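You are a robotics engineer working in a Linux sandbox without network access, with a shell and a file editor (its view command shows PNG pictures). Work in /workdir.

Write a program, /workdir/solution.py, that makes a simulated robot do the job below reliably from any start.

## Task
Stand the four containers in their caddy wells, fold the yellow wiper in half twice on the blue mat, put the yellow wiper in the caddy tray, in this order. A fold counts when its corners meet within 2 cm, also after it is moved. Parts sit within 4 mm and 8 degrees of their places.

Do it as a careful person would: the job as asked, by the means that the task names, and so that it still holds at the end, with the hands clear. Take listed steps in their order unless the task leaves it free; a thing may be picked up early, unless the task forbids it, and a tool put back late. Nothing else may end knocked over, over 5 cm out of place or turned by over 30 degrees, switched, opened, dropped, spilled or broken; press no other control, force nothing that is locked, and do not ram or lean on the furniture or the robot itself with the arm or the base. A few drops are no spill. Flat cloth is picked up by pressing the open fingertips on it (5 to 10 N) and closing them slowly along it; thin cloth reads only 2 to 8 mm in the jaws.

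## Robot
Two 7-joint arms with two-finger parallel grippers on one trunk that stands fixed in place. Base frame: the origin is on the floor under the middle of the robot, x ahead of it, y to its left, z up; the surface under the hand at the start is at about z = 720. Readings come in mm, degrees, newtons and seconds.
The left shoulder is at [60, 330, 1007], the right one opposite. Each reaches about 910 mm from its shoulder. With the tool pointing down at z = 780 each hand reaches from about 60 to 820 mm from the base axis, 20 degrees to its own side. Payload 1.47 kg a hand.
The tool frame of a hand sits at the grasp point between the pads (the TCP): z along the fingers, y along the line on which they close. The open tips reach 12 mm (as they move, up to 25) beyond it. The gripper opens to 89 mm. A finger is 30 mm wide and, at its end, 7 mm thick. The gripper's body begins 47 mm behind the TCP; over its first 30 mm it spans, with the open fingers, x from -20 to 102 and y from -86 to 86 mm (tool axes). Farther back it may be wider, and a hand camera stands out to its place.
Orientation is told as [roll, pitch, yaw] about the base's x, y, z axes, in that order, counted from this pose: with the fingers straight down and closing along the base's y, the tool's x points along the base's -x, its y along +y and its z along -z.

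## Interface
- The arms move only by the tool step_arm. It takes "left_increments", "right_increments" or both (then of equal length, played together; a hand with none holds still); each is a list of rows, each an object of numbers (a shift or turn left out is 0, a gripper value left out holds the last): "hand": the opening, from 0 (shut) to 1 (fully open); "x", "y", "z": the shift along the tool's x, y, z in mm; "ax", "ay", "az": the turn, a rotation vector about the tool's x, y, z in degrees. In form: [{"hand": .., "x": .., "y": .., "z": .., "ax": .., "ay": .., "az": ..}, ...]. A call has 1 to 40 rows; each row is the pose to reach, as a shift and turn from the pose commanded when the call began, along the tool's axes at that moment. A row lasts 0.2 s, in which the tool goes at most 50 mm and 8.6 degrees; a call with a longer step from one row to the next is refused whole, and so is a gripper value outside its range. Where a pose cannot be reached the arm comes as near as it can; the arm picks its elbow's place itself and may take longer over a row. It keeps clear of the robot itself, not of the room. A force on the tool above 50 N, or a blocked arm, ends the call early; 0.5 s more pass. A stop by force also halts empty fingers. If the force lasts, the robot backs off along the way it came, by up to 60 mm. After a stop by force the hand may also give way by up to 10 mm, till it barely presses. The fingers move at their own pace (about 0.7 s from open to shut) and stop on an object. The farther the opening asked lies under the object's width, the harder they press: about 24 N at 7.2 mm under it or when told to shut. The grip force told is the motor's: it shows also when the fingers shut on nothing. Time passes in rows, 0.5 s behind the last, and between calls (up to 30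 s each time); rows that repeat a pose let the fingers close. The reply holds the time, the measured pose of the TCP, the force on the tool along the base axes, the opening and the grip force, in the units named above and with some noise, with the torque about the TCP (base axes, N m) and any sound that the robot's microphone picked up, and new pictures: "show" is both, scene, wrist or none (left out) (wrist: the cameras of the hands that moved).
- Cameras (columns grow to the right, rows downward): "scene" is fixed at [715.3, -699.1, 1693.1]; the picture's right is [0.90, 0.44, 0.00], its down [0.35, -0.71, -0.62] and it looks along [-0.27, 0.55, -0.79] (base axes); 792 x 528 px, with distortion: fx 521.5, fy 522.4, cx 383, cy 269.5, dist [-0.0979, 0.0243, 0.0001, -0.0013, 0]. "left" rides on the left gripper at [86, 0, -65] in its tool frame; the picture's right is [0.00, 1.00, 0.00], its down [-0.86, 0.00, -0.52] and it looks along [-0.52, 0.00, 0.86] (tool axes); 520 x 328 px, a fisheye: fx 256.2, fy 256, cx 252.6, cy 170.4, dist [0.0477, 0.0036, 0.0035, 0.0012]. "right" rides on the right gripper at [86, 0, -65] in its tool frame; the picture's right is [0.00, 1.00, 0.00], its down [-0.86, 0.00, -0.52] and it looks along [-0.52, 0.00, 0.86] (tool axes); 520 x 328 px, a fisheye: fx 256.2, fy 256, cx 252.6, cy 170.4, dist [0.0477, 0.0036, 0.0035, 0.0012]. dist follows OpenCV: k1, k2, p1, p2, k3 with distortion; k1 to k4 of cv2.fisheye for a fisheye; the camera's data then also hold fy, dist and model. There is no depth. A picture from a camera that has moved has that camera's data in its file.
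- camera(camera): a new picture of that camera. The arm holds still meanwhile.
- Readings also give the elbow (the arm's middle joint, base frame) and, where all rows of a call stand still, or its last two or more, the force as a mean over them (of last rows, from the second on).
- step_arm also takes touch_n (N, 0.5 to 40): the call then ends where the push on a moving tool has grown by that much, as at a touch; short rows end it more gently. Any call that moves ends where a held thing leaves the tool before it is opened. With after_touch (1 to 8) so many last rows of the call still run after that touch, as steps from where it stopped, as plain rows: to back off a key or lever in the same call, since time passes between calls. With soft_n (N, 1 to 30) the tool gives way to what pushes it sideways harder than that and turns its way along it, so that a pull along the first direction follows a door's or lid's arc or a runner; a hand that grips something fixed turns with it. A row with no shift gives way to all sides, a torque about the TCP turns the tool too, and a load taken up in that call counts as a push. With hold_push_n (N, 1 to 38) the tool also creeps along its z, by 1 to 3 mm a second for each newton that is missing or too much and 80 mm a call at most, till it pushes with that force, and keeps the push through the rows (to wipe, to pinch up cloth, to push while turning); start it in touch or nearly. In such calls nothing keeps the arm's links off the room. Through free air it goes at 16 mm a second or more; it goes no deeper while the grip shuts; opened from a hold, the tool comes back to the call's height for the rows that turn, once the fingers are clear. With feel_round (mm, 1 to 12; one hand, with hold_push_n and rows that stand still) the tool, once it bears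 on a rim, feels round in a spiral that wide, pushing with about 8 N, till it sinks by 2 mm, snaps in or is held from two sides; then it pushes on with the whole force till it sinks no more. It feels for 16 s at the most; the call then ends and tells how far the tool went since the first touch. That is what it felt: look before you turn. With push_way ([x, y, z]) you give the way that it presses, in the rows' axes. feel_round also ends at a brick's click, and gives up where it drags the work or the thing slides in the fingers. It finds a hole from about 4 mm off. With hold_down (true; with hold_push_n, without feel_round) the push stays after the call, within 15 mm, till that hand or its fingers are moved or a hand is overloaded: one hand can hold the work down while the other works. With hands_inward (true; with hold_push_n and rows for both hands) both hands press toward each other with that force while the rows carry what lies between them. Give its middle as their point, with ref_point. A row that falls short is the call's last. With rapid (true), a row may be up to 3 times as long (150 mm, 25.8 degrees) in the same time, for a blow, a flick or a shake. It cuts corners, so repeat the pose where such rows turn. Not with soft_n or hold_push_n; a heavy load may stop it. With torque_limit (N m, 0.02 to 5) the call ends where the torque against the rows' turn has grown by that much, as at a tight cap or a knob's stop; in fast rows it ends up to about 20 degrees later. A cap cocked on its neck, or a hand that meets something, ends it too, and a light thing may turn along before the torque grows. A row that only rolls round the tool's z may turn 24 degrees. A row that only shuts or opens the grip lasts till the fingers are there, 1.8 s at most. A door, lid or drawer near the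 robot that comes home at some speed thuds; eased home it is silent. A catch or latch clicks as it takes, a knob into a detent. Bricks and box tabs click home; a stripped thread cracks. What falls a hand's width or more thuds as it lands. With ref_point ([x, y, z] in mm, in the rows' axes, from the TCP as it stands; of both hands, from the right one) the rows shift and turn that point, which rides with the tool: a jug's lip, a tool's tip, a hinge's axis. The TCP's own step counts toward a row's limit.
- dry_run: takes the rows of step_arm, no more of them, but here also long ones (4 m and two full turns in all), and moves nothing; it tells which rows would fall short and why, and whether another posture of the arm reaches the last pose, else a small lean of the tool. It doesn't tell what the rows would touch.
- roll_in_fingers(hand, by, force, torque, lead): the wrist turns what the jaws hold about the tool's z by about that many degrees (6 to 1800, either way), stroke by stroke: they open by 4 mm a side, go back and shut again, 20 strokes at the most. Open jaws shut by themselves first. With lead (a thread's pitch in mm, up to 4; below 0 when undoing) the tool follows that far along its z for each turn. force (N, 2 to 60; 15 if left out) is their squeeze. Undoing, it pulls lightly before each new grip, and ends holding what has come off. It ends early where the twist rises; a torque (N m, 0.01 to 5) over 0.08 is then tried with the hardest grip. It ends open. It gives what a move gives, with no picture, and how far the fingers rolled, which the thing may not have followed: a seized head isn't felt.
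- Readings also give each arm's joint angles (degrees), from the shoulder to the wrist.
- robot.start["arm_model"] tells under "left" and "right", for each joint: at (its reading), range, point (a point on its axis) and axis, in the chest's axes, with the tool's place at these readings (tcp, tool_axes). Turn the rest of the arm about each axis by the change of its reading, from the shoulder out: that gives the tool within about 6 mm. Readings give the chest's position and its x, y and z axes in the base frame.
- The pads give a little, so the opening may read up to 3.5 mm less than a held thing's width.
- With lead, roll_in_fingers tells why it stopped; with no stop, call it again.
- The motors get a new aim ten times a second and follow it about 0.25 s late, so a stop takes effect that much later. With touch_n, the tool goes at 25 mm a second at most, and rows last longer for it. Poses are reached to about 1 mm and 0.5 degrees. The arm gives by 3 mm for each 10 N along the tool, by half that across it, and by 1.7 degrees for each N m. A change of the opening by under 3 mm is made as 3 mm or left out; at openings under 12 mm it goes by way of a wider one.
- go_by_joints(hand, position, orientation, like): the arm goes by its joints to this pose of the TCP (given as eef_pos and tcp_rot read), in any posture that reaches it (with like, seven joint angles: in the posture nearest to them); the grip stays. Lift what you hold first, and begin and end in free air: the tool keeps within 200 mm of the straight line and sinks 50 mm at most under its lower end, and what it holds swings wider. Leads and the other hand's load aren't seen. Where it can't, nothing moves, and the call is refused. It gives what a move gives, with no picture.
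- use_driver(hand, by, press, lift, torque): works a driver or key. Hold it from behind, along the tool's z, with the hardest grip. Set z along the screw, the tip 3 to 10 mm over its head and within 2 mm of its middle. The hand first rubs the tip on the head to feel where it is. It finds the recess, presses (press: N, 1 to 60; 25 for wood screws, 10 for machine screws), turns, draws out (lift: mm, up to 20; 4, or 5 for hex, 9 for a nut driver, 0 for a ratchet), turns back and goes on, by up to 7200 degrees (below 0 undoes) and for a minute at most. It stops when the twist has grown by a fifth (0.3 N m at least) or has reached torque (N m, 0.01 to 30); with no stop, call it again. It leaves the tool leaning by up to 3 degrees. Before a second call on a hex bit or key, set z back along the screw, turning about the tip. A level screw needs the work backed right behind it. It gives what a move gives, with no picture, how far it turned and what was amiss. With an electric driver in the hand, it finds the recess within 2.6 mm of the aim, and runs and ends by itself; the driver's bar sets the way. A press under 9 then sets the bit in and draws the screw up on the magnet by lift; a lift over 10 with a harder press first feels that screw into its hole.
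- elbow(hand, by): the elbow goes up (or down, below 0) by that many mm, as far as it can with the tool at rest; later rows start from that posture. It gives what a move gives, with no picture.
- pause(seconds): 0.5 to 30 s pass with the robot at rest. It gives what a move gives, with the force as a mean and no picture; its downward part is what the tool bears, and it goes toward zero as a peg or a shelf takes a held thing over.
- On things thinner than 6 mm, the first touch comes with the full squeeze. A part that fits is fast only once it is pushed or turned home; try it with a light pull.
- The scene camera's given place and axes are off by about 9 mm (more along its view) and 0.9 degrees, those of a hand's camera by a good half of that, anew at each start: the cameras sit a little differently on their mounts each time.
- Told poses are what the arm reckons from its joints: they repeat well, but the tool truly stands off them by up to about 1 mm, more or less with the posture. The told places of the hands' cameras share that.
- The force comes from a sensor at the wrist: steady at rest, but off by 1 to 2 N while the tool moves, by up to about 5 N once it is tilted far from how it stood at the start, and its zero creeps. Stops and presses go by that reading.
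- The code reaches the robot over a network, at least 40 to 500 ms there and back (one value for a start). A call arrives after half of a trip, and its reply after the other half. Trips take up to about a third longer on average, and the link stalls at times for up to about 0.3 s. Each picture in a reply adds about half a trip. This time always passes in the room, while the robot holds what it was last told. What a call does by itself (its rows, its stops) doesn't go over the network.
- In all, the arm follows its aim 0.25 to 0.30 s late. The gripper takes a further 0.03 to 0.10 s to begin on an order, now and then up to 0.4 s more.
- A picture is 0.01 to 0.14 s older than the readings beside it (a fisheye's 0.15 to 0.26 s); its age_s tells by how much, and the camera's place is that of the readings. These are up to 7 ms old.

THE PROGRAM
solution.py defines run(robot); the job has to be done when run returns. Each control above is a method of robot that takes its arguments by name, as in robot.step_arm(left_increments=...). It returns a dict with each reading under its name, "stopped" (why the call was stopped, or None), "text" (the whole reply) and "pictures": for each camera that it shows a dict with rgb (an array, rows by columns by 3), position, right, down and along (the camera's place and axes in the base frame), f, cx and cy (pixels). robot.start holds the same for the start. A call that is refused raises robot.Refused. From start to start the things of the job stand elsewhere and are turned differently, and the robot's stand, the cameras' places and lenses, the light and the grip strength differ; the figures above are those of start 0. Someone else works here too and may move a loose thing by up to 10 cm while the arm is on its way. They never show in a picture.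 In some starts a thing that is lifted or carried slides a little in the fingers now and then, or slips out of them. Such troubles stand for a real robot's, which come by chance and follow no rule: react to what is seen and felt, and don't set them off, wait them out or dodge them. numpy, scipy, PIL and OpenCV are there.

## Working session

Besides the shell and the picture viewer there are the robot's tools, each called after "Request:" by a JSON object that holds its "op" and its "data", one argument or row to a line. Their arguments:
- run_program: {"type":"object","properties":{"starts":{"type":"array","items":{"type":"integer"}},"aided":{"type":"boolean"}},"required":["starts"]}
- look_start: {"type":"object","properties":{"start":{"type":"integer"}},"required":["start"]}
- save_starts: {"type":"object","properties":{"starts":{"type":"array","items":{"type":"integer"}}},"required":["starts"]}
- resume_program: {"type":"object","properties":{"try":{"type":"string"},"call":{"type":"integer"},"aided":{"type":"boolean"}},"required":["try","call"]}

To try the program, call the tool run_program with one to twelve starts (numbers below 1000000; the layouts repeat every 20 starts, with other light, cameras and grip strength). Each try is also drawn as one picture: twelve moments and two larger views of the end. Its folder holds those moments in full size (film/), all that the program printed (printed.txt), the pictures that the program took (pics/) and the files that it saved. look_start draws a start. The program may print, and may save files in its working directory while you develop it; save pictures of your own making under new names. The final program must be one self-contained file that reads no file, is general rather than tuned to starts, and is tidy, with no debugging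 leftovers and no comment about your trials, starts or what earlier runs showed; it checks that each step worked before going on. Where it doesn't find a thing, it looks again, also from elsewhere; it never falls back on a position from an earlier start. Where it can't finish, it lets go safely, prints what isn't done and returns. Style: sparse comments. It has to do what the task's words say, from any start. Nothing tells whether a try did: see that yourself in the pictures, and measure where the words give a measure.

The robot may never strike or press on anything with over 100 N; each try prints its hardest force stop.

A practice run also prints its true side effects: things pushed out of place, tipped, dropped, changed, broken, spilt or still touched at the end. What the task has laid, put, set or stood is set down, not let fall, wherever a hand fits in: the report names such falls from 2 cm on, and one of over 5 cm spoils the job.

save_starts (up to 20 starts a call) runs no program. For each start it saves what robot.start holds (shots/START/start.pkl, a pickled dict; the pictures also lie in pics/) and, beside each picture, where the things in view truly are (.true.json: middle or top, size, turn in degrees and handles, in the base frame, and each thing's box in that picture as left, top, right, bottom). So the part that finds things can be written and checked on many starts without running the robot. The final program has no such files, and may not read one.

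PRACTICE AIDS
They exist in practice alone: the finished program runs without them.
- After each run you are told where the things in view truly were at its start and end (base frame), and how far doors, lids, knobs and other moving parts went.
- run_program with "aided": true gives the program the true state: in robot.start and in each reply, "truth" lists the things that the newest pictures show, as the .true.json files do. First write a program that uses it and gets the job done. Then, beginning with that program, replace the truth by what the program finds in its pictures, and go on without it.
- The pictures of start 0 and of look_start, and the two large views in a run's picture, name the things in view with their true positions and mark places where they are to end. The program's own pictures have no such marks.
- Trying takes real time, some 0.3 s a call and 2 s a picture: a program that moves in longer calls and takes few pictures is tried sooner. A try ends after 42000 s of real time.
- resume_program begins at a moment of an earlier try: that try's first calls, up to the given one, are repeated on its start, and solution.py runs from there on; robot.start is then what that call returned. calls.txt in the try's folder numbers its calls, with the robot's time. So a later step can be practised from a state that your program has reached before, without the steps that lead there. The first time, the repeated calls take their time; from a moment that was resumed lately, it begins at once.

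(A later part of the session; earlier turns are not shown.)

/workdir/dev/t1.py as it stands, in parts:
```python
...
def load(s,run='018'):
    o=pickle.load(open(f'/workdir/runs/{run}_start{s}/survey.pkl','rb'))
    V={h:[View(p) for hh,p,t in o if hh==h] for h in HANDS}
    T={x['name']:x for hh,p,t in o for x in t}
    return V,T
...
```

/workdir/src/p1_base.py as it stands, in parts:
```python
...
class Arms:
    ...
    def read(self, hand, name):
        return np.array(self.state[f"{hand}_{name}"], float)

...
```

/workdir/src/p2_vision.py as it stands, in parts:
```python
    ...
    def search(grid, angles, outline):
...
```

Request:
{"op": "run_program", "data": {
  "starts": [1,2,3,7,8,9,12,13,0,5,14,19],
  "aided": true
}}

```text
start 1: the program ran to its end; ended at 748 s after 366 calls; force stops 0; side effects: none; picture: runs/123_start1/film.png
truly, at the start (base frame, mm): rinse bottle middle [343.0, 126.0, 790.0], turned -60.0 degrees; swab canister middle [566.0, 89.0, 773.0], turned -132.0 degrees; duster can middle [453.0, 232.0, 782.0], turned -147.0 degrees; lens fluid vial middle [318.0, 339.0, 764.0], turned -117.0 degrees; yellow wiper middle [400.0, -111.0, 734.0], its own corners [[453.0, -55.0, 721.0], [497.0, -142.0, 741.0], [294.0, -183.0, 721.0], [370.0, -31.0, 721.0]], 31% lying open; blue mat top [430.0, -80.0, 720.0], turned -90.0 degrees; caddy tray top [370.0, -390.0, 724.0], turned -90.0 degrees; wipe-down caddy middle [406.0, -390.0, 737.0], turned -90.0 degrees; laser line leaflet middle [741.0, -100.0, 853.0], turned 90.0 degrees
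truly, at the end (base frame, mm): rinse bottle middle [511.0, -308.0, 794.0], turned -61.0 degrees; swab canister middle [510.0, -487.0, 777.0], turned -132.0 degrees; duster can middle [511.0, -427.0, 786.0], turned -147.0 degrees; lens fluid vial middle [511.0, -370.0, 768.0], turned 63.0 degrees; yellow wiper middle [369.0, -40.0, 725.0], its own corners [[283.0, 7.0, 737.0], [293.0, 22.0, 721.0], [291.0, 27.0, 722.0], [278.0, 7.0, 721.0]], 27% lying open; blue mat top [430.0, -80.0, 720.0], turned -90.0 degrees; caddy tray top [370.0, -390.0, 724.0], turned -90.0 degrees; wipe-down caddy middle [406.0, -390.0, 737.0], turned -90.0 degrees
Trying again, since the wiper does not lie flat.
Not done: the wiper does not lie folded in the tray.

start 2: the program ran to its end; ended at 916 s after 412 calls; force stops 0; side effects: none; picture: runs/123_start2/film.png
truly, at the start (base frame, mm): rinse bottle middle [534.0, 233.0, 790.0], turned 167.0 degrees; swab canister middle [510.0, 351.0, 773.0], turned 172.0 degrees; duster can middle [476.0, 4.0, 782.0], turned 101.0 degrees; lens fluid vial middle [697.0, 252.0, 764.0], turned -51.0 degrees; yellow wiper middle [505.0, -146.0, 736.0], its own corners [[585.0, -83.0, 721.0], [602.0, -179.0, 734.0], [393.0, -183.0, 721.0], [498.0, -63.0, 721.0]], 31% lying open; blue mat top [530.0, -130.0, 720.0], turned -90.0 degrees; caddy tray top [470.0, -440.0, 724.0], turned -90.0 degrees; wipe-down caddy middle [506.0, -440.0, 737.0], turned -90.0 degrees; laser line leaflet middle [841.0, -150.0, 853.0], turned 90.0 degrees
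truly, at the end (base frame, mm): rinse bottle middle [610.0, -356.0, 794.0], turned 167.0 degrees; swab canister middle [611.0, -535.0, 777.0], turned 172.0 degrees; duster can middle [611.0, -475.0, 786.0], turned 102.0 degrees; lens fluid vial middle [610.0, -418.0, 768.0], turned 129.0 degrees; yellow wiper middle [470.0, -43.0, 725.0], its own corners [[400.0, 28.0, 724.0], [404.0, 37.0, 721.0], [377.0, -10.0, 725.0], [376.0, -14.0, 724.0]], 28% lying open; blue mat top [530.0, -130.0, 720.0], turned -90.0 degrees; caddy tray top [470.0, -439.0, 724.0], turned -90.0 degrees; wipe-down caddy middle [506.0, -439.0, 737.0], turned -90.0 degrees
Taking the wiper anew, since a move ended early (stopped in row 15 (right hand): the held thing left the tool; the commanded pose is now the measured one).
Trying again, since the wiper does not lie flat.
Not done: the wiper does not lie folded in the tray.

start 3: the program ran to its end; ended at 639 s after 369 calls; force stops 0; side effects: none; picture: runs/123_start3/film.png
truly, at the start (base frame, mm): rinse bottle middle [569.0, 283.0, 790.0], turned 109.0 degrees; swab canister middle [333.0, 131.0, 773.0], turned -21.0 degrees; duster can middle [370.0, 259.0, 782.0], turned 65.0 degrees; lens fluid vial middle [484.0, 249.0, 764.0], turned -131.0 degrees; yellow wiper middle [445.0, -79.0, 733.0], its own corners [[469.0, -35.0, 721.0], [539.0, -48.0, 736.0], [379.0, -173.0, 722.0], [384.0, -20.0, 721.0]], 29% lying open; blue mat top [480.0, -80.0, 720.0], turned -90.0 degrees; caddy tray top [420.0, -390.0, 724.0], turned -90.0 degrees; wipe-down caddy middle [456.0, -390.0, 737.0], turned -90.0 degrees; laser line leaflet middle [791.0, -100.0, 853.0], turned 90.0 degrees
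truly, at the end (base frame, mm): rinse bottle middle [560.0, -308.0, 794.0], turned 109.0 degrees; swab canister middle [560.0, -488.0, 777.0], turned -24.0 degrees; duster can middle [560.0, -426.0, 786.0], turned 64.0 degrees; lens fluid vial middle [560.0, -370.0, 768.0], turned -91.0 degrees; yellow wiper middle [512.0, 157.0, 723.0], its own corners [[458.0, -37.0, 721.0], [704.0, 120.0, 721.0], [595.0, 324.0, 722.0], [326.0, 218.0, 727.0]], 88% lying open; blue mat top [480.0, -80.0, 720.0], turned -90.0 degrees; caddy tray top [420.0, -390.0, 724.0], turned -90.0 degrees; wipe-down caddy middle [456.0, -390.0, 737.0], turned -90.0 degrees
Trying again, since the wiper does not lie flat.
Trying again, since the wiper does not lie flat.
Not done: the wiper does not lie folded in the tray.

start 7: the program ran to its end; ended at 684 s after 390 calls; force stops 0; side effects: none; picture: runs/123_start7/film.png
truly, at the start (base frame, mm): rinse bottle middle [607.0, 231.0, 790.0], turned -11.0 degrees; swab canister middle [372.0, 426.0, 773.0], turned -63.0 degrees; duster can middle [385.0, 156.0, 782.0], turned -163.0 degrees; lens fluid vial middle [570.0, 149.0, 764.0], turned 13.0 degrees; yellow wiper middle [453.0, -56.0, 735.0], its own corners [[494.0, -26.0, 721.0], [547.0, -91.0, 743.0], [344.0, -120.0, 721.0], [435.0, 29.0, 721.0]], 31% lying open; blue mat top [480.0, -30.0, 720.0], turned -90.0 degrees; caddy tray top [420.0, -340.0, 724.0], turned -90.0 degrees; wipe-down caddy middle [456.0, -340.0, 737.0], turned -90.0 degrees
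truly, at the end (base frame, mm): rinse bottle middle [560.0, -257.0, 794.0], turned 46.0 degrees; swab canister middle [559.0, -436.0, 777.0], turned -63.0 degrees; duster can middle [559.0, -377.0, 786.0], turned -167.0 degrees; lens fluid vial middle [560.0, -320.0, 768.0], turned 10.0 degrees; yellow wiper middle [507.0, -43.0, 727.0], its own corners [[614.0, 22.0, 722.0], [533.0, -89.0, 740.0], [376.0, 32.0, 725.0], [419.0, 86.0, 721.0]], 46% lying open; blue mat top [480.0, -30.0, 720.0], turned -90.0 degrees; caddy tray top [420.0, -340.0, 724.0], turned -90.0 degrees; wipe-down caddy middle [456.0, -340.0, 737.0], turned -90.0 degrees
Trying again, since the wiper does not lie flat.
Taking the wiper anew, since the wiper slipped out.
Taking the wiper anew, since the wiper cannot be taken where it lies.
Trying again, since the wiper does not lie flat.
Not done: the wiper does not lie folded in the tray.

start 8: the program ran to its end; ended at 678 s after 378 calls; force stops 0; side effects: none; picture: runs/123_start8/film.png
truly, at the start (base frame, mm): rinse bottle middle [385.0, 395.0, 790.0], turned 132.0 degrees; swab canister middle [558.0, 196.0, 773.0], turned -23.0 degrees; duster can middle [613.0, 354.0, 782.0], turned -7.0 degrees; lens fluid vial middle [450.0, 501.0, 764.0], turned -173.0 degrees; yellow wiper middle [450.0, 49.0, 735.0], its own corners [[500.0, 98.0, 721.0], [548.0, 21.0, 739.0], [340.0, -13.0, 721.0], [441.0, 128.0, 721.0]], 30% lying open; blue mat top [430.0, 20.0, 720.0], turned -90.0 degrees; caddy tray top [370.0, -290.0, 724.0], turned -90.0 degrees; laser line leaflet middle [741.0, 0.0, 853.0], turned 90.0 degrees; wipe-down caddy middle [406.0, -290.0, 737.0], turned -90.0 degrees
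truly, at the end (base frame, mm): rinse bottle middle [512.0, -209.0, 794.0], turned 131.0 degrees; swab canister middle [511.0, -388.0, 777.0], turned -26.0 degrees; duster can middle [512.0, -328.0, 786.0], turned -28.0 degrees; lens fluid vial middle [511.0, -272.0, 768.0], turned 8.0 degrees; yellow wiper middle [387.0, 70.0, 728.0], its own corners [[477.0, 161.0, 725.0], [464.0, 189.0, 722.0], [240.0, 119.0, 721.0], [292.0, 50.0, 726.0]], 45% lying open; blue mat top [430.0, 20.0, 720.0], turned -90.0 degrees; caddy tray top [372.0, -291.0, 724.0], turned -90.0 degrees; wipe-down caddy middle [408.0, -291.0, 737.0], turned -90.0 degrees
Trying again, since the wiper does not lie flat.
Trying again, since the fingers did not get both layers.
Not done: the wiper does not lie folded in the tray.

start 9: the program ran to its end; ended at 677 s after 387 calls; force stops 0; side effects: none; picture: runs/123_start9/film.png
truly, at the start (base frame, mm): rinse bottle middle [328.0, 243.0, 790.0], turned 29.0 degrees; swab canister middle [602.0, 323.0, 773.0], turned 162.0 degrees; duster can middle [406.0, 232.0, 782.0], turned -95.0 degrees; lens fluid vial middle [314.0, 409.0, 764.0], turned 160.0 degrees; yellow wiper middle [424.0, 18.0, 734.0], its own corners [[455.0, 95.0, 721.0], [523.0, 17.0, 737.0], [347.0, -81.0, 721.0], [370.0, 85.0, 721.0]], 31% lying open; blue mat top [480.0, 20.0, 720.0], turned -90.0 degrees; caddy tray top [420.0, -290.0, 724.0], turned -90.0 degrees; wipe-down caddy middle [456.0, -290.0, 737.0], turned -90.0 degrees; laser line leaflet middle [791.0, 0.0, 853.0], turned 90.0 degrees
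truly, at the end (base frame, mm): rinse bottle middle [560.0, -209.0, 794.0], turned 29.0 degrees; swab canister middle [558.0, -389.0, 777.0], turned 169.0 degrees; duster can middle [559.0, -329.0, 786.0], turned -35.0 degrees; lens fluid vial middle [559.0, -272.0, 768.0], turned -160.0 degrees; yellow wiper middle [486.0, 75.0, 722.0], its own corners [[345.0, -75.0, 721.0], [632.0, -66.0, 730.0], [628.0, 218.0, 727.0], [349.0, 213.0, 738.0]], 96% lying open; blue mat top [480.0, 20.0, 720.0], turned -90.0 degrees; caddy tray top [419.0, -291.0, 724.0], turned -90.0 degrees; wipe-down caddy middle [455.0, -292.0, 737.0], turned -90.0 degrees
Taking the wiper anew, since the wiper cannot be taken where it lies.
Trying again, since the wiper does not lie flat.
Taking the wiper anew, since the wiper slipped out.
Trying again, since the wiper does not lie flat.
Not done: the wiper does not lie folded in the tray.

start 12: the program ran to its end; ended at 667 s after 390 calls; force stops 0; side effects: none; picture: runs/123_start12/film.png
truly, at the start (base frame, mm): rinse bottle middle [627.0, 77.0, 790.0], turned -165.0 degrees; swab canister middle [665.0, 244.0, 773.0], turned -160.0 degrees; duster can middle [514.0, 211.0, 782.0], turned -150.0 degrees; lens fluid vial middle [526.0, 380.0, 764.0], turned -162.0 degrees; yellow wiper middle [501.0, -25.0, 735.0], its own corners [[545.0, 47.0, 721.0], [588.0, -50.0, 729.0], [402.0, -99.0, 722.0], [487.0, 52.0, 722.0]], 29% lying open; blue mat top [580.0, -80.0, 720.0], turned -90.0 degrees; caddy tray top [520.0, -390.0, 724.0], turned -90.0 degrees; wipe-down caddy middle [556.0, -390.0, 737.0], turned -90.0 degrees
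truly, at the end (base frame, mm): rinse bottle middle [660.0, -308.0, 794.0], turned -165.0 degrees; swab canister middle [661.0, -487.0, 777.0], turned -160.0 degrees; duster can middle [660.0, -426.0, 786.0], turned -149.0 degrees; lens fluid vial middle [660.0, -369.0, 768.0], turned 18.0 degrees; yellow wiper middle [605.0, 249.0, 728.0], its own corners [[610.0, 200.0, 729.0], [450.0, 151.0, 721.0], [549.0, 190.0, 723.0], [678.0, 359.0, 749.0]], 44% lying open; blue mat top [580.0, -80.0, 720.0], turned -90.0 degrees; caddy tray top [520.0, -390.0, 724.0], turned -90.0 degrees; wipe-down caddy middle [556.0, -390.0, 737.0], turned -90.0 degrees
Taking the wiper anew, since a move ended early (stopped in row 4 (right hand): the held thing left the tool; the commanded pose is now the measured one).
Trying again, since the wiper does not lie flat.
Taking the wiper anew, since the wiper slipped out.
Trying again, since the wiper does not lie flat.
Not done: the wiper does not lie folded in the tray.

start 13: the program ran to its end; ended at 816 s after 428 calls; force stops 0; side effects: none; picture: runs/123_start13/film.png
truly, at the start (base frame, mm): rinse bottle middle [541.0, 324.0, 790.0], turned 76.0 degrees; swab canister middle [665.0, 438.0, 773.0], turned 163.0 degrees; duster can middle [573.0, 107.0, 782.0], turned 47.0 degrees; lens fluid vial middle [525.0, 190.0, 764.0], turned 122.0 degrees; yellow wiper middle [642.0, -35.0, 736.0], its own corners [[656.0, 39.0, 721.0], [734.0, -16.0, 743.0], [582.0, -142.0, 721.0], [589.0, 25.0, 721.0]], 29% lying open; blue mat top [630.0, -30.0, 720.0], turned -90.0 degrees; caddy tray top [570.0, -340.0, 724.0], turned -90.0 degrees; wipe-down caddy middle [606.0, -340.0, 737.0], turned -90.0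 degrees
truly, at the end (base frame, mm): rinse bottle middle [710.0, -259.0, 794.0], turned 76.0 degrees; swab canister middle [709.0, -437.0, 777.0], turned 164.0 degrees; duster can middle [709.0, -377.0, 786.0], turned 46.0 degrees; lens fluid vial middle [710.0, -321.0, 768.0], turned 122.0 degrees; yellow wiper middle [655.0, 81.0, 724.0], its own corners [[662.0, 280.0, 728.0], [640.0, 143.0, 724.0], [697.0, -124.0, 734.0], [472.0, 57.0, 721.0]], 72% lying open; blue mat top [630.0, -30.0, 720.0], turned -90.0 degrees; caddy tray top [570.0, -340.0, 724.0], turned -90.0 degrees; wipe-down caddy middle [606.0, -340.0, 737.0], turned -90.0 degrees
Taking the wiper anew, since the wiper slipped out.
Trying again, since a move ended early (out of reach).
Taking the wiper anew, since the wiper slipped out.
Taking the wiper anew, since the wiper slipped out.
Trying again, since the wiper does not lie flat.
Not done: the wiper does not lie folded in the tray.

start 0: the program ran to its end; ended at 740 s after 426 calls; force stops 0; side effects: none; picture: runs/123_start0/film.png
truly, at the start (base frame, mm): rinse bottle middle [641.0, 405.0, 790.0], turned -30.0 degrees; swab canister middle [596.0, 254.0, 773.0], turned 19.0 degrees; duster can middle [476.0, 356.0, 782.0], turned 165.0 degrees; lens fluid vial middle [564.0, 187.0, 764.0], turned -22.0 degrees; yellow wiper middle [467.0, 45.0, 735.0], its own corners [[489.0, 86.0, 721.0], [565.0, 67.0, 740.0], [402.0, -49.0, 721.0], [407.0, 104.0, 721.0]], 30% lying open; blue mat top [480.0, 20.0, 720.0], turned -90.0 degrees; caddy tray top [420.0, -290.0, 724.0], turned -90.0 degrees; wipe-down caddy middle [456.0, -290.0, 737.0], turned -90.0 degrees; laser line leaflet middle [791.0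, 0.0, 853.0], turned 90.0 degrees
truly, at the end (base frame, mm): rinse bottle middle [561.0, -208.0, 794.0], turned -30.0 degrees; swab canister middle [560.0, -387.0, 777.0], turned 114.0 degrees; duster can middle [560.0, -327.0, 786.0], turned -140.0 degrees; lens fluid vial middle [560.0, -270.0, 768.0], turned -34.0 degrees; yellow wiper middle [291.0, 71.0, 713.0], its own corners [[248.0, 143.0, 670.0], [250.0, 138.0, 667.0], [256.0, 139.0, 665.0], [261.0, 136.0, 678.0]], 20% lying open; blue mat top [480.0, 20.0, 720.0], turned -90.0 degrees; caddy tray top [420.0, -290.0, 724.0], turned -90.0 degrees; wipe-down caddy middle [456.0, -290.0, 737.0], turned -90.0 degrees
Taking the wiper anew, since the wiper cannot be taken where it lies.
Trying again, since the wiper does not lie flat.
Trying again, since the wiper slipped out.
Not done: the wiper does not lie folded in the tray.

start 5: the program ran to its end; ended at 828 s after 452 calls; force stops 0; side effects: none; picture: runs/123_start5/film.png
truly, at the start (base frame, mm): rinse bottle middle [411.0, 227.0, 790.0], turned -65.0 degrees; swab canister middle [332.0, 317.0, 773.0], turned 1.0 degrees; duster can middle [348.0, 412.0, 782.0], turned 9.0 degrees; lens fluid vial middle [419.0, 354.0, 764.0], turned 172.0 degrees; yellow wiper middle [429.0, -39.0, 734.0], its own corners [[459.0, 0.0, 721.0], [528.0, -42.0, 733.0], [341.0, -135.0, 721.0], [395.0, 35.0, 721.0]], 30% lying open; blue mat top [480.0, -30.0, 720.0], turned -90.0 degrees; caddy tray top [420.0, -340.0, 724.0], turned -90.0 degrees; wipe-down caddy middle [456.0, -340.0, 737.0], turned -90.0 degrees
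truly, at the end (base frame, mm): rinse bottle middle [560.0, -258.0, 794.0], turned -63.0 degrees; swab canister middle [561.0, -435.0, 777.0], turned 2.0 degrees; duster can middle [559.0, -375.0, 786.0], turned 11.0 degrees; lens fluid vial middle [560.0, -318.0, 768.0], turned 33.0 degrees; yellow wiper middle [419.0, -44.0, 725.0], its own corners [[321.0, -14.0, 725.0], [319.0, -23.0, 721.0], [354.0, 36.0, 721.0], [352.0, 32.0, 722.0]], 29% lying open; blue mat top [480.0, -30.0, 720.0], turned -90.0 degrees; caddy tray top [420.0, -340.0, 724.0], turned -90.0 degrees; wipe-down caddy middle [456.0, -339.0, 737.0], turned -90.0 degrees
Trying again, since the wiper does not lie flat.
Not done: the wiper does not lie folded in the tray.

start 14: the program ran to its end; ended at 693 s after 385 calls; force stops 0; side effects: none; picture: runs/123_start14/film.png
truly, at the start (base frame, mm): rinse bottle middle [330.0, 550.0, 790.0], turned 102.0 degrees; swab canister middle [303.0, 318.0, 773.0], turned -148.0 degrees; duster can middle [529.0, 470.0, 782.0], turned -180.0 degrees; lens fluid vial middle [405.0, 590.0, 764.0], turned -7.0 degrees; yellow wiper middle [399.0, 60.0, 734.0], its own corners [[440.0, 83.0, 721.0], [490.0, 24.0, 740.0], [284.0, 4.0, 721.0], [403.0, 140.0, 721.0]], 29% lying open; blue mat top [430.0, 70.0, 720.0], turned -90.0 degrees; caddy tray top [370.0, -240.0, 724.0], turned -90.0 degrees; laser line leaflet middle [741.0, 50.0, 853.0], turned 90.0 degrees; wipe-down caddy middle [406.0, -240.0, 737.0], turned -90.0 degrees
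truly, at the end (base frame, mm): rinse bottle middle [511.0, -157.0, 794.0], turned 100.0 degrees; swab canister middle [510.0, -336.0, 777.0], turned -149.0 degrees; duster can middle [510.0, -275.0, 786.0], turned -180.0 degrees; lens fluid vial middle [510.0, -220.0, 768.0], turned 171.0 degrees; yellow wiper middle [380.0, 53.0, 724.0], its own corners [[293.0, 101.0, 724.0], [293.0, 99.0, 721.0], [292.0, 87.0, 721.0], [305.0, 117.0, 723.0]], 27% lying open; blue mat top [430.0, 70.0, 720.0], turned -90.0 degrees; caddy tray top [370.0, -240.0, 724.0], turned -90.0 degrees; wipe-down caddy middle [406.0, -240.0, 737.0], turned -90.0 degrees
Not done: the wiper does not lie folded in the tray.

start 19: the program ran to its end; ended at 884 s after 405 calls; force stops 0; side effects: none; picture: runs/123_start19/film.png
truly, at the start (base frame, mm): rinse bottle middle [611.0, 225.0, 790.0], turned 47.0 degrees; swab canister middle [396.0, 7.0, 773.0], turned -69.0 degrees; duster can middle [412.0, 257.0, 782.0], turned 147.0 degrees; lens fluid vial middle [278.0, 313.0, 764.0], turned -142.0 degrees; yellow wiper middle [387.0, -151.0, 736.0], its own corners [[418.0, -104.0, 721.0], [475.0, -167.0, 734.0], [302.0, -249.0, 721.0], [351.0, -72.0, 721.0]], 30% lying open; blue mat top [430.0, -130.0, 720.0], turned -90.0 degrees; caddy tray top [370.0, -440.0, 724.0], turned -90.0 degrees; wipe-down caddy middle [406.0, -440.0, 737.0], turned -90.0 degrees; laser line leaflet middle [741.0, -150.0, 853.0], turned 90.0 degrees
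truly, at the end (base frame, mm): rinse bottle middle [510.0, -358.0, 794.0], turned 1.0 degrees; swab canister middle [510.0, -537.0, 777.0], turned -69.0 degrees; duster can middle [510.0, -477.0, 786.0], turned 147.0 degrees; lens fluid vial middle [510.0, -421.0, 768.0], turned -143.0 degrees; yellow wiper middle [377.0, -442.0, 735.0], its own corners [[353.0, -343.0, 733.0], [339.0, -354.0, 725.0], [322.0, -404.0, 728.0], [315.0, -405.0, 726.0]], 21% lying open; blue mat top [430.0, -130.0, 720.0], turned -90.0 degrees; caddy tray top [370.0, -440.0, 724.0], turned -90.0 degrees; wipe-down caddy middle [406.0, -440.0, 737.0], turned -90.0 degrees
Not done: the wiper does not lie folded in the tray.
```

```bash
cd /workdir; cat > dev/sum.py <<'E'
import sys,glob,re
for d in sorted(glob.glob('/workdir/runs/%s_start*'%sys.argv[1]),key=lambda d:int(d.split('start')[-1])):
    s=d.split('start')[-1]
    if len(sys.argv)>2 and s not in sys.argv[2:]: continue
    L=open(d+'/log.txt').read().split('\n'); out='== %s:'%s; cloth=False
    for l in L:
        w=l.split()
        if not w: continue
        if w[0]=='CLOTH': cloth=True; out+=' seated %s t%s near%d\n'%(w[1],w[2][:-3],float(w[3])-205)
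        elif w[0]=='TROUBLE': out+=' !(%s)'%' '.join(w[1:])[:60].split('[')[0]
        elif w[0] in('CRASH','RESULT','REDO','PASSED'): out+=' '+l[:200]+('\n' if w[0]=='REDO' else '')
        elif w[0]=='SHORT': out+=' <%s>'%l[8:110]
        elif not cloth: continue
        elif w[0]=='ROUND': out+=' |'
        elif w[0]=='HOLD': m=re.search(r'(\S+) span .* true (.*)',l); t=re.findall(r'\d+',m[2]); out+=' %s q%s c%s'%(w[1][0],m[1][:3],'%s:%s'%tuple(t[:2]) if t else '')
        elif w[0]=='press': out+=' w'+','.join(re.findall(r'\(([\d.-]+),',l))
        elif w[0]=='stretch': out+=' g'+w[1][:-3]
        elif w[0]=='midline?': out+=' m'+'/'.join('%d'%float(x) for x in re.findall(r'[\d.]+',l)[:3])
        elif w[0]=='FLAT': out+=' FLAT t%s\n'%w[1][:-3]
        elif w[0] in('LOCAL','VARIANT'): out+=' '+' '.join(w[1:])
        elif w[0]=='PACKET': out+='\n  P'+l.split('size')[1].replace(' ','',0).replace(', ',',').replace('diagonal','d')
        elif w[0]=='MEASURE': out+='\n  M '+' '.join(w[1:]).replace(', ',',')
    print(out)
E
python3 dev/sum.py 123
```

```text
== 0: !(the duster can slipped ) seated 4 t283 near275
 | w2.6 | r q1.3 c1:1 w0.0 | r q1.2 c1:3 w0.0 | r q1.2 c1:4 w2.3 g319 | l q0.9 c3:5 w0.0 | l q0.9 c3:1 w2.0 g387 | !(the wiper cannot be taken where it lies 476.00) !(the wiper does not lie flat 489.90) | w6.3 | r q1.1 c1:4 w1.7 g223 | l q1.1 c2:1 w2.0 g281 m291/287/286 | m292/289/288 FLAT t635
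 w2.3,2.3 strip [[-147,1,5],[-148,0,2],[150,-1,1],[145,-1,4]] B w6.9 ridge [[-146,2,4],[-145,2,2],[148,-3,1],[143,-1,4]] w4.3 pinched v69 [[-135,12,5],[-135,11,2],[134,11,1],[131,11,3]] <stopped in row 6 (right hand): the held thing left the tool; the commanded pose is now the measured on> !(the wiper slipped out 724.40) RESULT False 739.60
== 1: seated 4 t201 near224
 | w1.9 | l q1.3 c1:2 w0.0 | l q1.3 c0:3 w2.6 g315 | r q1.2 c1:3 w0.0 | r q1.3 c1:2 w0.0 | r q1.2 c1:5 w2.6 g253 | l q1.3 c2:3 w1.9 g238 !(the wiper does not lie flat 431.00) | m289/255/224 w0.0 | m288/258/233 w5.8 | l q1.3 c2:2 w0.0 | l q1.0 c2:2 w1.9 g377 | r q0.8 c1:1 w1.6 g264 m295/284/280 | m294/284/279 FLAT t636
 w2.6,2.6 strip [[-145,0,16],[145,-4,16],[148,1,1],[-148,3,1]] A w3.2,4.5 pinched v54 [[-129,17,15],[124,16,15],[129,20,1],[-131,19,1]]
  P [145. 150.] d 151.03 true ([[-1,-3,1,3],[9,-9,-12,12],[17,1,2,1]],26)
  M v57 fan 26.24 curl 11.79 true ([[-1,-3,1,3],[9,-9,-12,12],[17,1,2,1]],26) REDO 735.00
 RESULT False 748.20
== 2: seated 4 t297 near323
 | w1.2 <stopped in row 15 (right hand): the held thing left the tool; the commanded pose is now the measured o> !(a move ended early (stopped in row 15 (right hand): the held) | w3.6 | l q0.6 c1:104 w6.4 g264 m293/212/48 | r q0.8 c3:3 w0.0 | r q0.9 c3:2 w0.0 | r q0.8 c3:4 w2.3 g317 | l q1.2 c2:2 w2.0 g251 !(the wiper does not lie flat 559.10) | w2.0 | r q1.2 c2:3 w2.0 g340 | l q1.3 c3:2 w0.0 | l q1.2 c3:2 w0.0 | l q1.1 c3:1 w2.3 g252 m295/267/250 | m292/285/277 FLAT t775
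 w2.3,2.3 strip [[149,1,4],[-143,2,4],[-151,-3,1],[145,0,1]] B w4.0 ridge [[140,-2,4],[-134,4,4],[-141,-2,1],[135,-1,1]] w11.2 pinched v67 [[131,-1,2],[-123,12,2],[-135,4,1],[130,-2,1]]
  P [157.5 153.5] d 141.34 true ([[3,5,-3,-5],[-21,-30,23,27],[4,1,5,4]],58)
  M v70 fan 56.65 curl -3.06 true ([[3,5,-3,-5],[-21,-30,23,27],[4,1,5,4]],58) REDO 908.80
 RESULT False 915.20
== 3: seated 4 t200 near274
 | w3.1 | r q0.4 c2:5 w1.9 g265 | l q1.3 c3:3 w0.0 | l q1.0 c3:4 w8.4 g237 m291/265/247 | r q0.9 c1:0 w0.0 | r q0.8 c1:4 w0.0 | r q0.8 c1:2 w2.5 g375 !(the wiper does not lie flat 421.50) | w2.5 | r q1.1 c1:2 w0.0 | r q1.2 c1:2 w0.0 | r q1.2 c1:4 w2.5 g318 | l q1.3 c2:2 w1.9 g251 m291/243/243 | r q1.3 c3:1 w0.0 | r q1.2 c3:2 w0.0 !(the wiper does not lie flat 625.70) RESULT False 639.40
== 5: <stopped in row 5 (right hand): the held thing left the tool; the commanded pose is now the measured on> !(a move ended early (stopped in row 5 (right hand): the held ) seated 4 t344 near274
 | w2.4 | l q1.3 c1:2 w0.0 | l q1.3 c1:1 w0.0 | l q1.2 c1:2 w2.4 g338 | r q0.9 c0:2 w2.4 g250 | l q1.3 c3:2 w0.0 | l q1.2 c3:2 w0.0 !(the wiper does not lie flat 530.30) | w2.7 | r q1.0 c0:3 w2.1 g300 | l q1.2 c1:3 w0.0 | l q1.3 c1:2 w0.0 | l q1.2 c1:2 w1.5 g251 m294/276/268 | m293/280/275 FLAT t716
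 w2.4,2.4 strip [[-153,-4,1],[144,1,1],[151,3,3],[-143,0,4]] A w4.8,3.9 pinched v73 [[-136,11,1],[128,13,1],[134,14,3],[-126,13,4]]
  P [168.  152.5] d 141.81 true ([[-1,-5,4,3],[27,35,-33,-29],[5,1,1,2]],69)
  M v76 fan 69.37 curl -0.20 true ([[-1,-5,4,3],[27,35,-33,-29],[5,1,1,2]],69) REDO 815.10
 RESULT False 827.90
== 7: <stopped in row 5 (right hand): the held thing left the tool; the commanded pose is now the measured on> !(a move ended early (stopped in row 5 (right hand): the held ) seated 4 t249 near274
 | w2.0 | l q1.3 c0:2 w2.0 g318 | r q1.2 c1:3 w0.0 | r q1.2 c1:1 w0.0 | r q1.2 c1:2 w2.3 g253 | l q1.3 c2:3 w2.3 g252 m289/240/197 | r q1.1 c3:1 w0.0 !(the wiper does not lie flat 451.50) | w2.3 | r q1.3 c0:2 w2.0 g347 | l q1.2 c3:1 w0.0 | l q1.2 c3:3 w1.7 <stopped in row 13 (left hand): the held thing left the tool; the commanded pose is now the measured on> !(the wiper slipped out 575.80) | w6.9 | !(the wiper cannot be taken where it lies 631.90) | w2.6 !(the wiper does not lie flat 676.50) RESULT False 683.90
== 8: seated 4 t288 near224
 | w1.6 | r q0.5 c0:7 w2.8 g310 | l q1.1 c2:4 w2.4 g299 | r q1.3 c3:1 w0.0 | r q1.3 c3:2 w0.0 | r q1.2 c3:6 w2.4 g251 | l q1.2 c0:1 w2.0 g252 m291/237/203 !(the wiper does not lie flat 547.80) | m294/273/250 FLAT t565
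 w6.8,2.8 strip [[137,-1,5],[135,32,2],[-160,26,2],[-111,-58,4]] B w4.0 ridge [[128,-13,5],[133,18,2],[-154,28,1],[-106,-34,7]] w2.4 w2.4 w2.8 !(the fingers did not get both layers 666.70) RESULT False 678.30
== 9: <stopped in row 5 (right hand): the held thing left the tool; the commanded pose is now the measured on> !(a move ended early (stopped in row 5 (right hand): the held ) <stopped in row 1 (right hand): the held thing left the tool; the commanded pose is now the measured on> !(a move ended early (stopped in row 1 (right hand): the held ) seated 4 t309 near274
 | w2.0 | r q1.1 c0:2 <right hand : row 5 (row 5: the arm would meet the other arm; short by 12.0 mm and 1.0 degrees) [[572, > <right hand : row 1 (row 1: the arm would meet the other arm; short by 19.0 mm and 0.0 degrees) [[572, > | <right hand : row 1 (row 1: the arm would meet the other arm; short by 19.0 mm and 0.0 degrees) [[572, > r q1.1 c0:2 <right hand : row 5 (row 5: the arm would meet the other arm; short by 17.0 mm and 1.0 degrees) [[572, > <right hand : row 1 (row 1: the arm would meet the other arm; short by 15.0 mm and 0.0 degrees) [[572, > | <right hand : row 1 (row 1: the arm would meet the other arm; short by 15.0 mm and 0.0 degrees) [[572, > r q1.1 c0:2 <right hand : row 5 (row 5: the arm would meet the other arm; short by 22.0 mm and 2.0 degrees) [[572, > | r q1.1 c0:2 <right hand : row 5 (row 5: the arm would meet the other arm; short by 21.0 mm and 2.0 degrees) [[572, > <right hand : row 1 (row 1: the arm would meet the other arm; short by 12.0 mm and 0.0 degrees) [[572, > | <right hand : row 1 (row 1: the arm would meet the other arm; short by 11.0 mm and 0.0 degrees) [[572, > r q1.1 c0:2 !(the wiper cannot be taken where it lies 381.20) | w2.0 !(the wiper does not lie flat 426.20) | w6.5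 | r q0.6 c3:5 w1.3 !(the wiper slipped out 494.90) | w5.6 | r q1.3 c1:1 w0.0 | r q1.2 c1:3 w0.0 | r q1.2 c1:4 w2.3 g309 | l q1.0 c0:4 w1.6 g247 m294/283/277 !(the wiper does not lie flat 671.70) RESULT False 676.70
== 12: seated 4 t254 near374
 | w1.9 | l q1.3 c0:3 w1.9 g327 | r q1.3 c1:2 w0.0 | r q1.2 c1:4 w2.5 g276 m291/239/197 | l q1.3 c2:3 w1.9 g264 | r q1.3 c3:3 w0.0 | r q1.1 c3:4 w1.9 g280 m293/263/257 <stopped in row 4 (right hand): the held thing left the tool; the commanded pose is now the measured on> !(a move ended early (stopped in row 4 (right hand): the held ) !(the wiper does not lie flat 485.00) | m292/264/258 w1.6 | r q0.5 c3:1 w0.0 | r q0.6 c3:2 w1.9 <stopped in row 15 (left hand): the held thing left the tool; the commanded pose is now the measured on> !(the wiper slipped out 546.90) | w0.0 | w7.1 | r q1.3 c1:1 w0.0 | r q1.2 c1:2 w0.0 !(the wiper does not lie flat 658.30) RESULT False 667.20
== 13: seated 4 t221 near424
 | w6.7 | r q0.0 c2:3 w9.6 g265 | l q0.6 c3:6 w1.1 !(the wiper slipped out 316.20) | w6.7 | r q0.9 c1:2 w1.5 g261 | l q1.3 c0:3 w2.2 g274 m293/285/280 | m292/286/285 FLAT t476
 w2.2,5.2 strip [[149,0,4],[-147,0,1],[-148,-1,6],[146,1,5]] A w2.2,5.9 thin [[133,0,4],[-131,-1,1],[-131,-1,6],[129,1,5]] w6.3 !(a move ended early (out of reach) 550.40) | w1.9 | r q0.8 c1:6 w1.9 !(the wiper slipped out 612.20) | w1.5 | r q0.0 c2:73 w5.2 <stopped in row 3 (right hand): the held thing left the tool; the commanded pose is now the measured on> !(the wiper slipped out 682.00) | w0.0 | w4.8 | r q1.1 c2:3 w2.2 g310 !(the wiper does not lie flat 806.60) RESULT False 815.60
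== 14: seated 4 t227 near224
 | w2.6 | r q0.2 c1:4 w8.3 g356 | l q1.2 c0:1 w2.6 g259 m293/276/273 | m293/279/281 FLAT t356
 w2.6,2.6 strip [[146,0,3],[-151,1,1],[-146,-1,3],[150,0,4]] B w6.4 ridge [[140,3,3],[-144,-2,1],[-138,-2,3],[143,1,4]] w10.9 pinched v57 [[135,1,2],[-131,-1,1],[-123,2,2],[137,0,4]]
  P [168.5 153. ] d 144.67 true ([[-13,-7,8,12],[42,37,-38,-41],[1,6,3,1]],88)
  M v60 fan 81.93 curl -0.89 true ([[-13,-7,8,12],[42,37,-38,-41],[1,6,3,1]],88) REDO 474.60
 | w2.6 | r q0.8 c0:71 w2.6 g279 m295/286/258 | m296/285/281 FLAT t571
 w2.6,2.9 strip [[-153,1,2],[139,0,2],[155,-5,8],[-141,5,7]] A w5.1,1.9 thin [[-138,3,2],[126,-2,2],[139,-7,8],[-127,7,6]] w3.5 w4.8 pinched v66 [[-131,-8,2],[131,-16,2],[142,-25,8],[-120,-1,6]]
  P [149.5 153. ] d 150.27 true ([[2,1,-4,0],[1,3,14,-18],[4,1,1,3]],33)
  M v69 fan 23.67 curl -1.40 true ([[2,1,-4,0],[1,3,14,-18],[4,1,1,3]],33) REDO 687.50
 RESULT False 692.80
== 19: <stopped in row 2 (left hand): the held thing left the tool; the commanded pose is now the measured one> !(a move ended early (stopped in row 2 (left hand): the held t) <stopped in row 5 (right hand): the held thing left the tool; the commanded pose is now the measured on> !(a move ended early (stopped in row 5 (right hand): the held ) seated 4 t248 near224
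 | w1.6 | l q1.2 c1:1 w0.0 | l q1.2 c1:2 w0.0 | l q1.1 c1:4 w2.5 g355 | r q1.3 c2:2 w2.5 g251 m290/284/282 | m292/286/286 FLAT t432
 w2.5,2.5 strip [[147,1,11],[148,2,1],[-151,-2,5],[-144,0,4]] A w2.5,2.5 thin [[125,1,13],[130,0,1],[-136,-4,5],[-119,3,2]] w3.7 w3.7 pinched v51 [[119,-5,9],[131,-15,1],[-133,-5,5],[-117,3,2]]
  P [152.5 144.5] d 147.76 true ([[-4,1,3,0],[-11,11,7,-8],[1,2,9,7]],23)
  M v54 fan 18.55 curl 5.96 true ([[-4,1,3,0],[-11,11,7,-8],[1,2,9,7]],23) REDO 568.50
 | w8.1 | r q0.8 c2:2 w1.9 g296 m292/289/262 | m294/289/268 FLAT t678
 w5.3,2.5 strip [[150,29,1],[-144,33,1],[-136,34,1],[130,-96,1]] B w3.7 ridge [[154,25,1],[-140,29,1],[-136,32,1],[123,-86,1]] w0.0 w2.8 w4.0 pinched v60 [[116,20,1],[-106,30,1],[-102,31,1],[119,-101,1]]
  P [145.5 140.5] d 138.22 true ([[21,23,-22,-22],[-24,-21,18,27],[1,1,3,4]],66)
  M v63 fan 4.72 curl -1.66 true ([[21,23,-22,-22],[-24,-21,18,27],[1,1,3,4]],66) PASSED 0 2
  P [144.  140.5] d 138.33 true ([[21,22,-22,-21],[-24,-21,18,27],[1,1,3,4]],66) w6.5
  P [142. 124.] d 102.96 true ([[28,20,-24,-24],[-28,-12,16,23],[13,5,8,6]],73) REDO 877.20
 RESULT False 883.60
```

```bash
cd /workdir; cat > dev/jw.py <<'E'
import sys,glob,pickle,cv2,numpy as np
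ims=[]
for a in sys.argv[1:]:
    r,ns=a.split(':')
    run=sorted(glob.glob('/workdir/runs/'+r+('' if 'start' in r else '_*')))[0]
    for n in ns.split(','):
        f=glob.glob(run+'/v%03d_*.pkl'%int(n))[0]
        im=pickle.load(open(f,'rb'))[0]['rgb'][175:265,185:325,::-1]
        im=cv2.resize((255*(im/255.)**0.7).astype(np.uint8),None,fx=2.75,fy=2.75,interpolation=cv2.INTER_CUBIC)
        cv2.putText(im,r+' '+f.split('/')[-1][:-4],(3,14),0,.5,(0,0,255),1); ims.append(im)
c=min(4,len(ims))
while len(ims)%c: ims.append(ims[0]*0)
cv2.imwrite('/workdir/dev/m.png',np.vstack([np.hstack(ims[i:i+c]) for i in range(0,len(ims),c)]))
E
python3 dev/jw.py 123_start2:67 123_start5:73 123_start14:57,66 123_start0:69 123_start1:54 123_start19:51 117:2 121:2 116_start14:58 116_start12:57,59
```

```text
(no output)
```

View /workdir/dev/m.png

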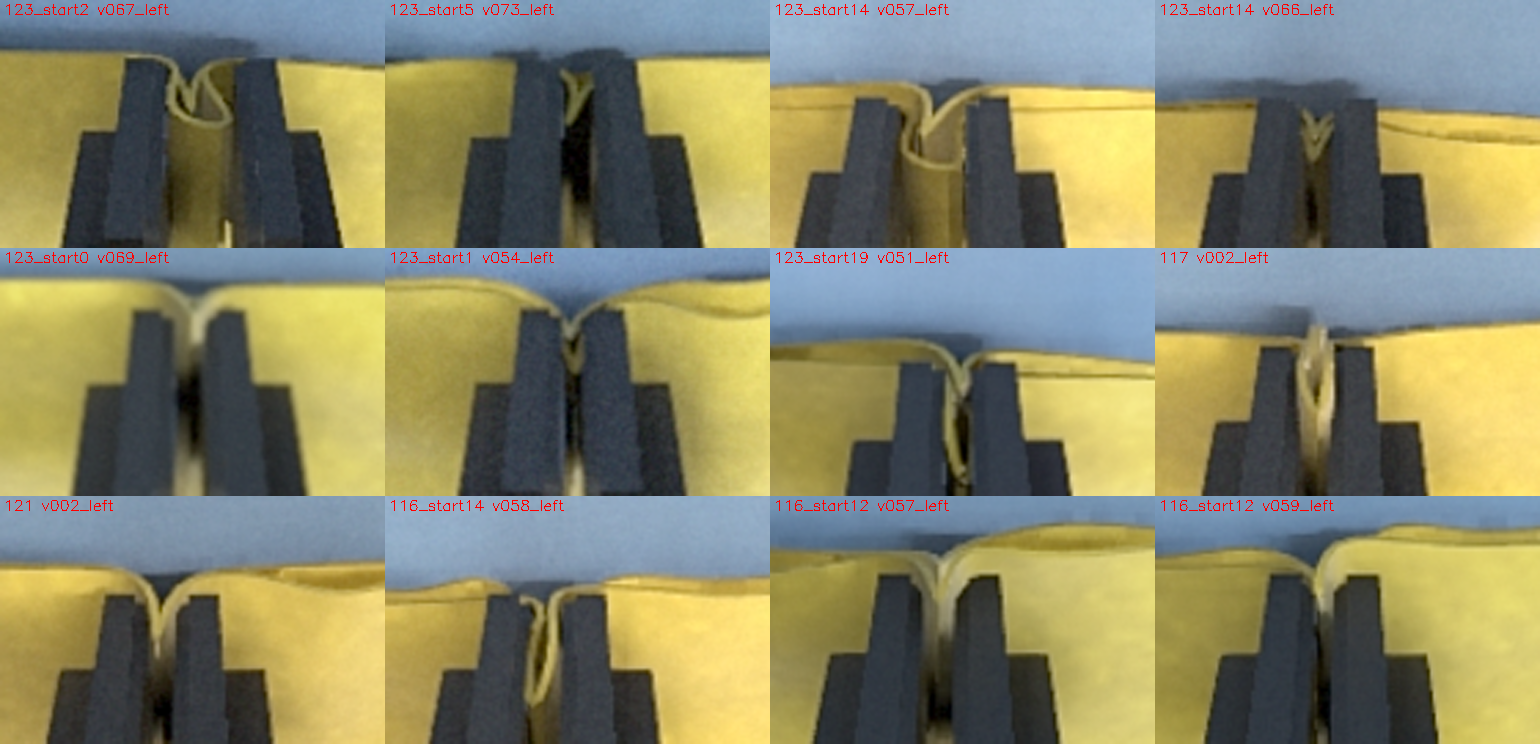

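```bash
cd /workdir && grep -nE '^class |    def |"""' dev/p4_old.py | cut -c1-170 | sed -n '/class Fold/,$p' | head -40; for f in dev/e[2-9].py dev/m[3-7].py; do echo "$f: $(grep -E '^def |^CASES' $f | cut -c1-110 | tr '\n' ' ')"; done
```

```text
299:class Folding:
300:    """Folds the wiper in half by lifting it at both ends of the fold line and laying the halves down together."""
302:    def __init__(self, wiper):
306:    def square(outline):
307:        """The corners of the wiper if it lies flat: far right, far left, near left and near right."""
316:    def fold(self, way, goal, path):
317:        """Lift the pinched fold line till both halves hang, and lay them down so that the fingertips end at the goal."""
331:    def first(self, tips, path):
338:    def strip(self, outline):
339:        """The middle, direction, length and width of the folded wiper."""
346:    def second(self, outline, path, opening=84.0, gap=122.0, ahead=0.0, push=8):
355:    def store(self, outline, depth=26.0, push=6, roll=5.0, height=36.0):
356:        """Scoop up the fold and draw the wiper low over the rim into the tray, so that its layers stay as they lie."""
dev/e2.py: def grip(b, h, v, n=4, **kw): def run(robot): 
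dev/e3.py: def run(robot): 
dev/e4.py: def lay(b, x0, x1, ys, ztop=1050, zend=752, n=16): def run(robot): 
dev/e5.py: def run(robot): 
dev/e6.py: def run(robot): 
dev/e7.py: def run(robot): 
dev/e8.py: def run(robot): 
dev/e9.py: def run(robot): 
dev/m3.py: def run(robot): 
dev/m4.py: def run(robot): 
dev/m5.py: def run(robot): 
dev/m6.py: def run(robot): 
dev/m7.py: def closeups(p): pass def tow(p, hand, lead, goals, height, lean=0, roll=0): def gather(p, depth): def apex(p, depth=15): def run(robot): 
```

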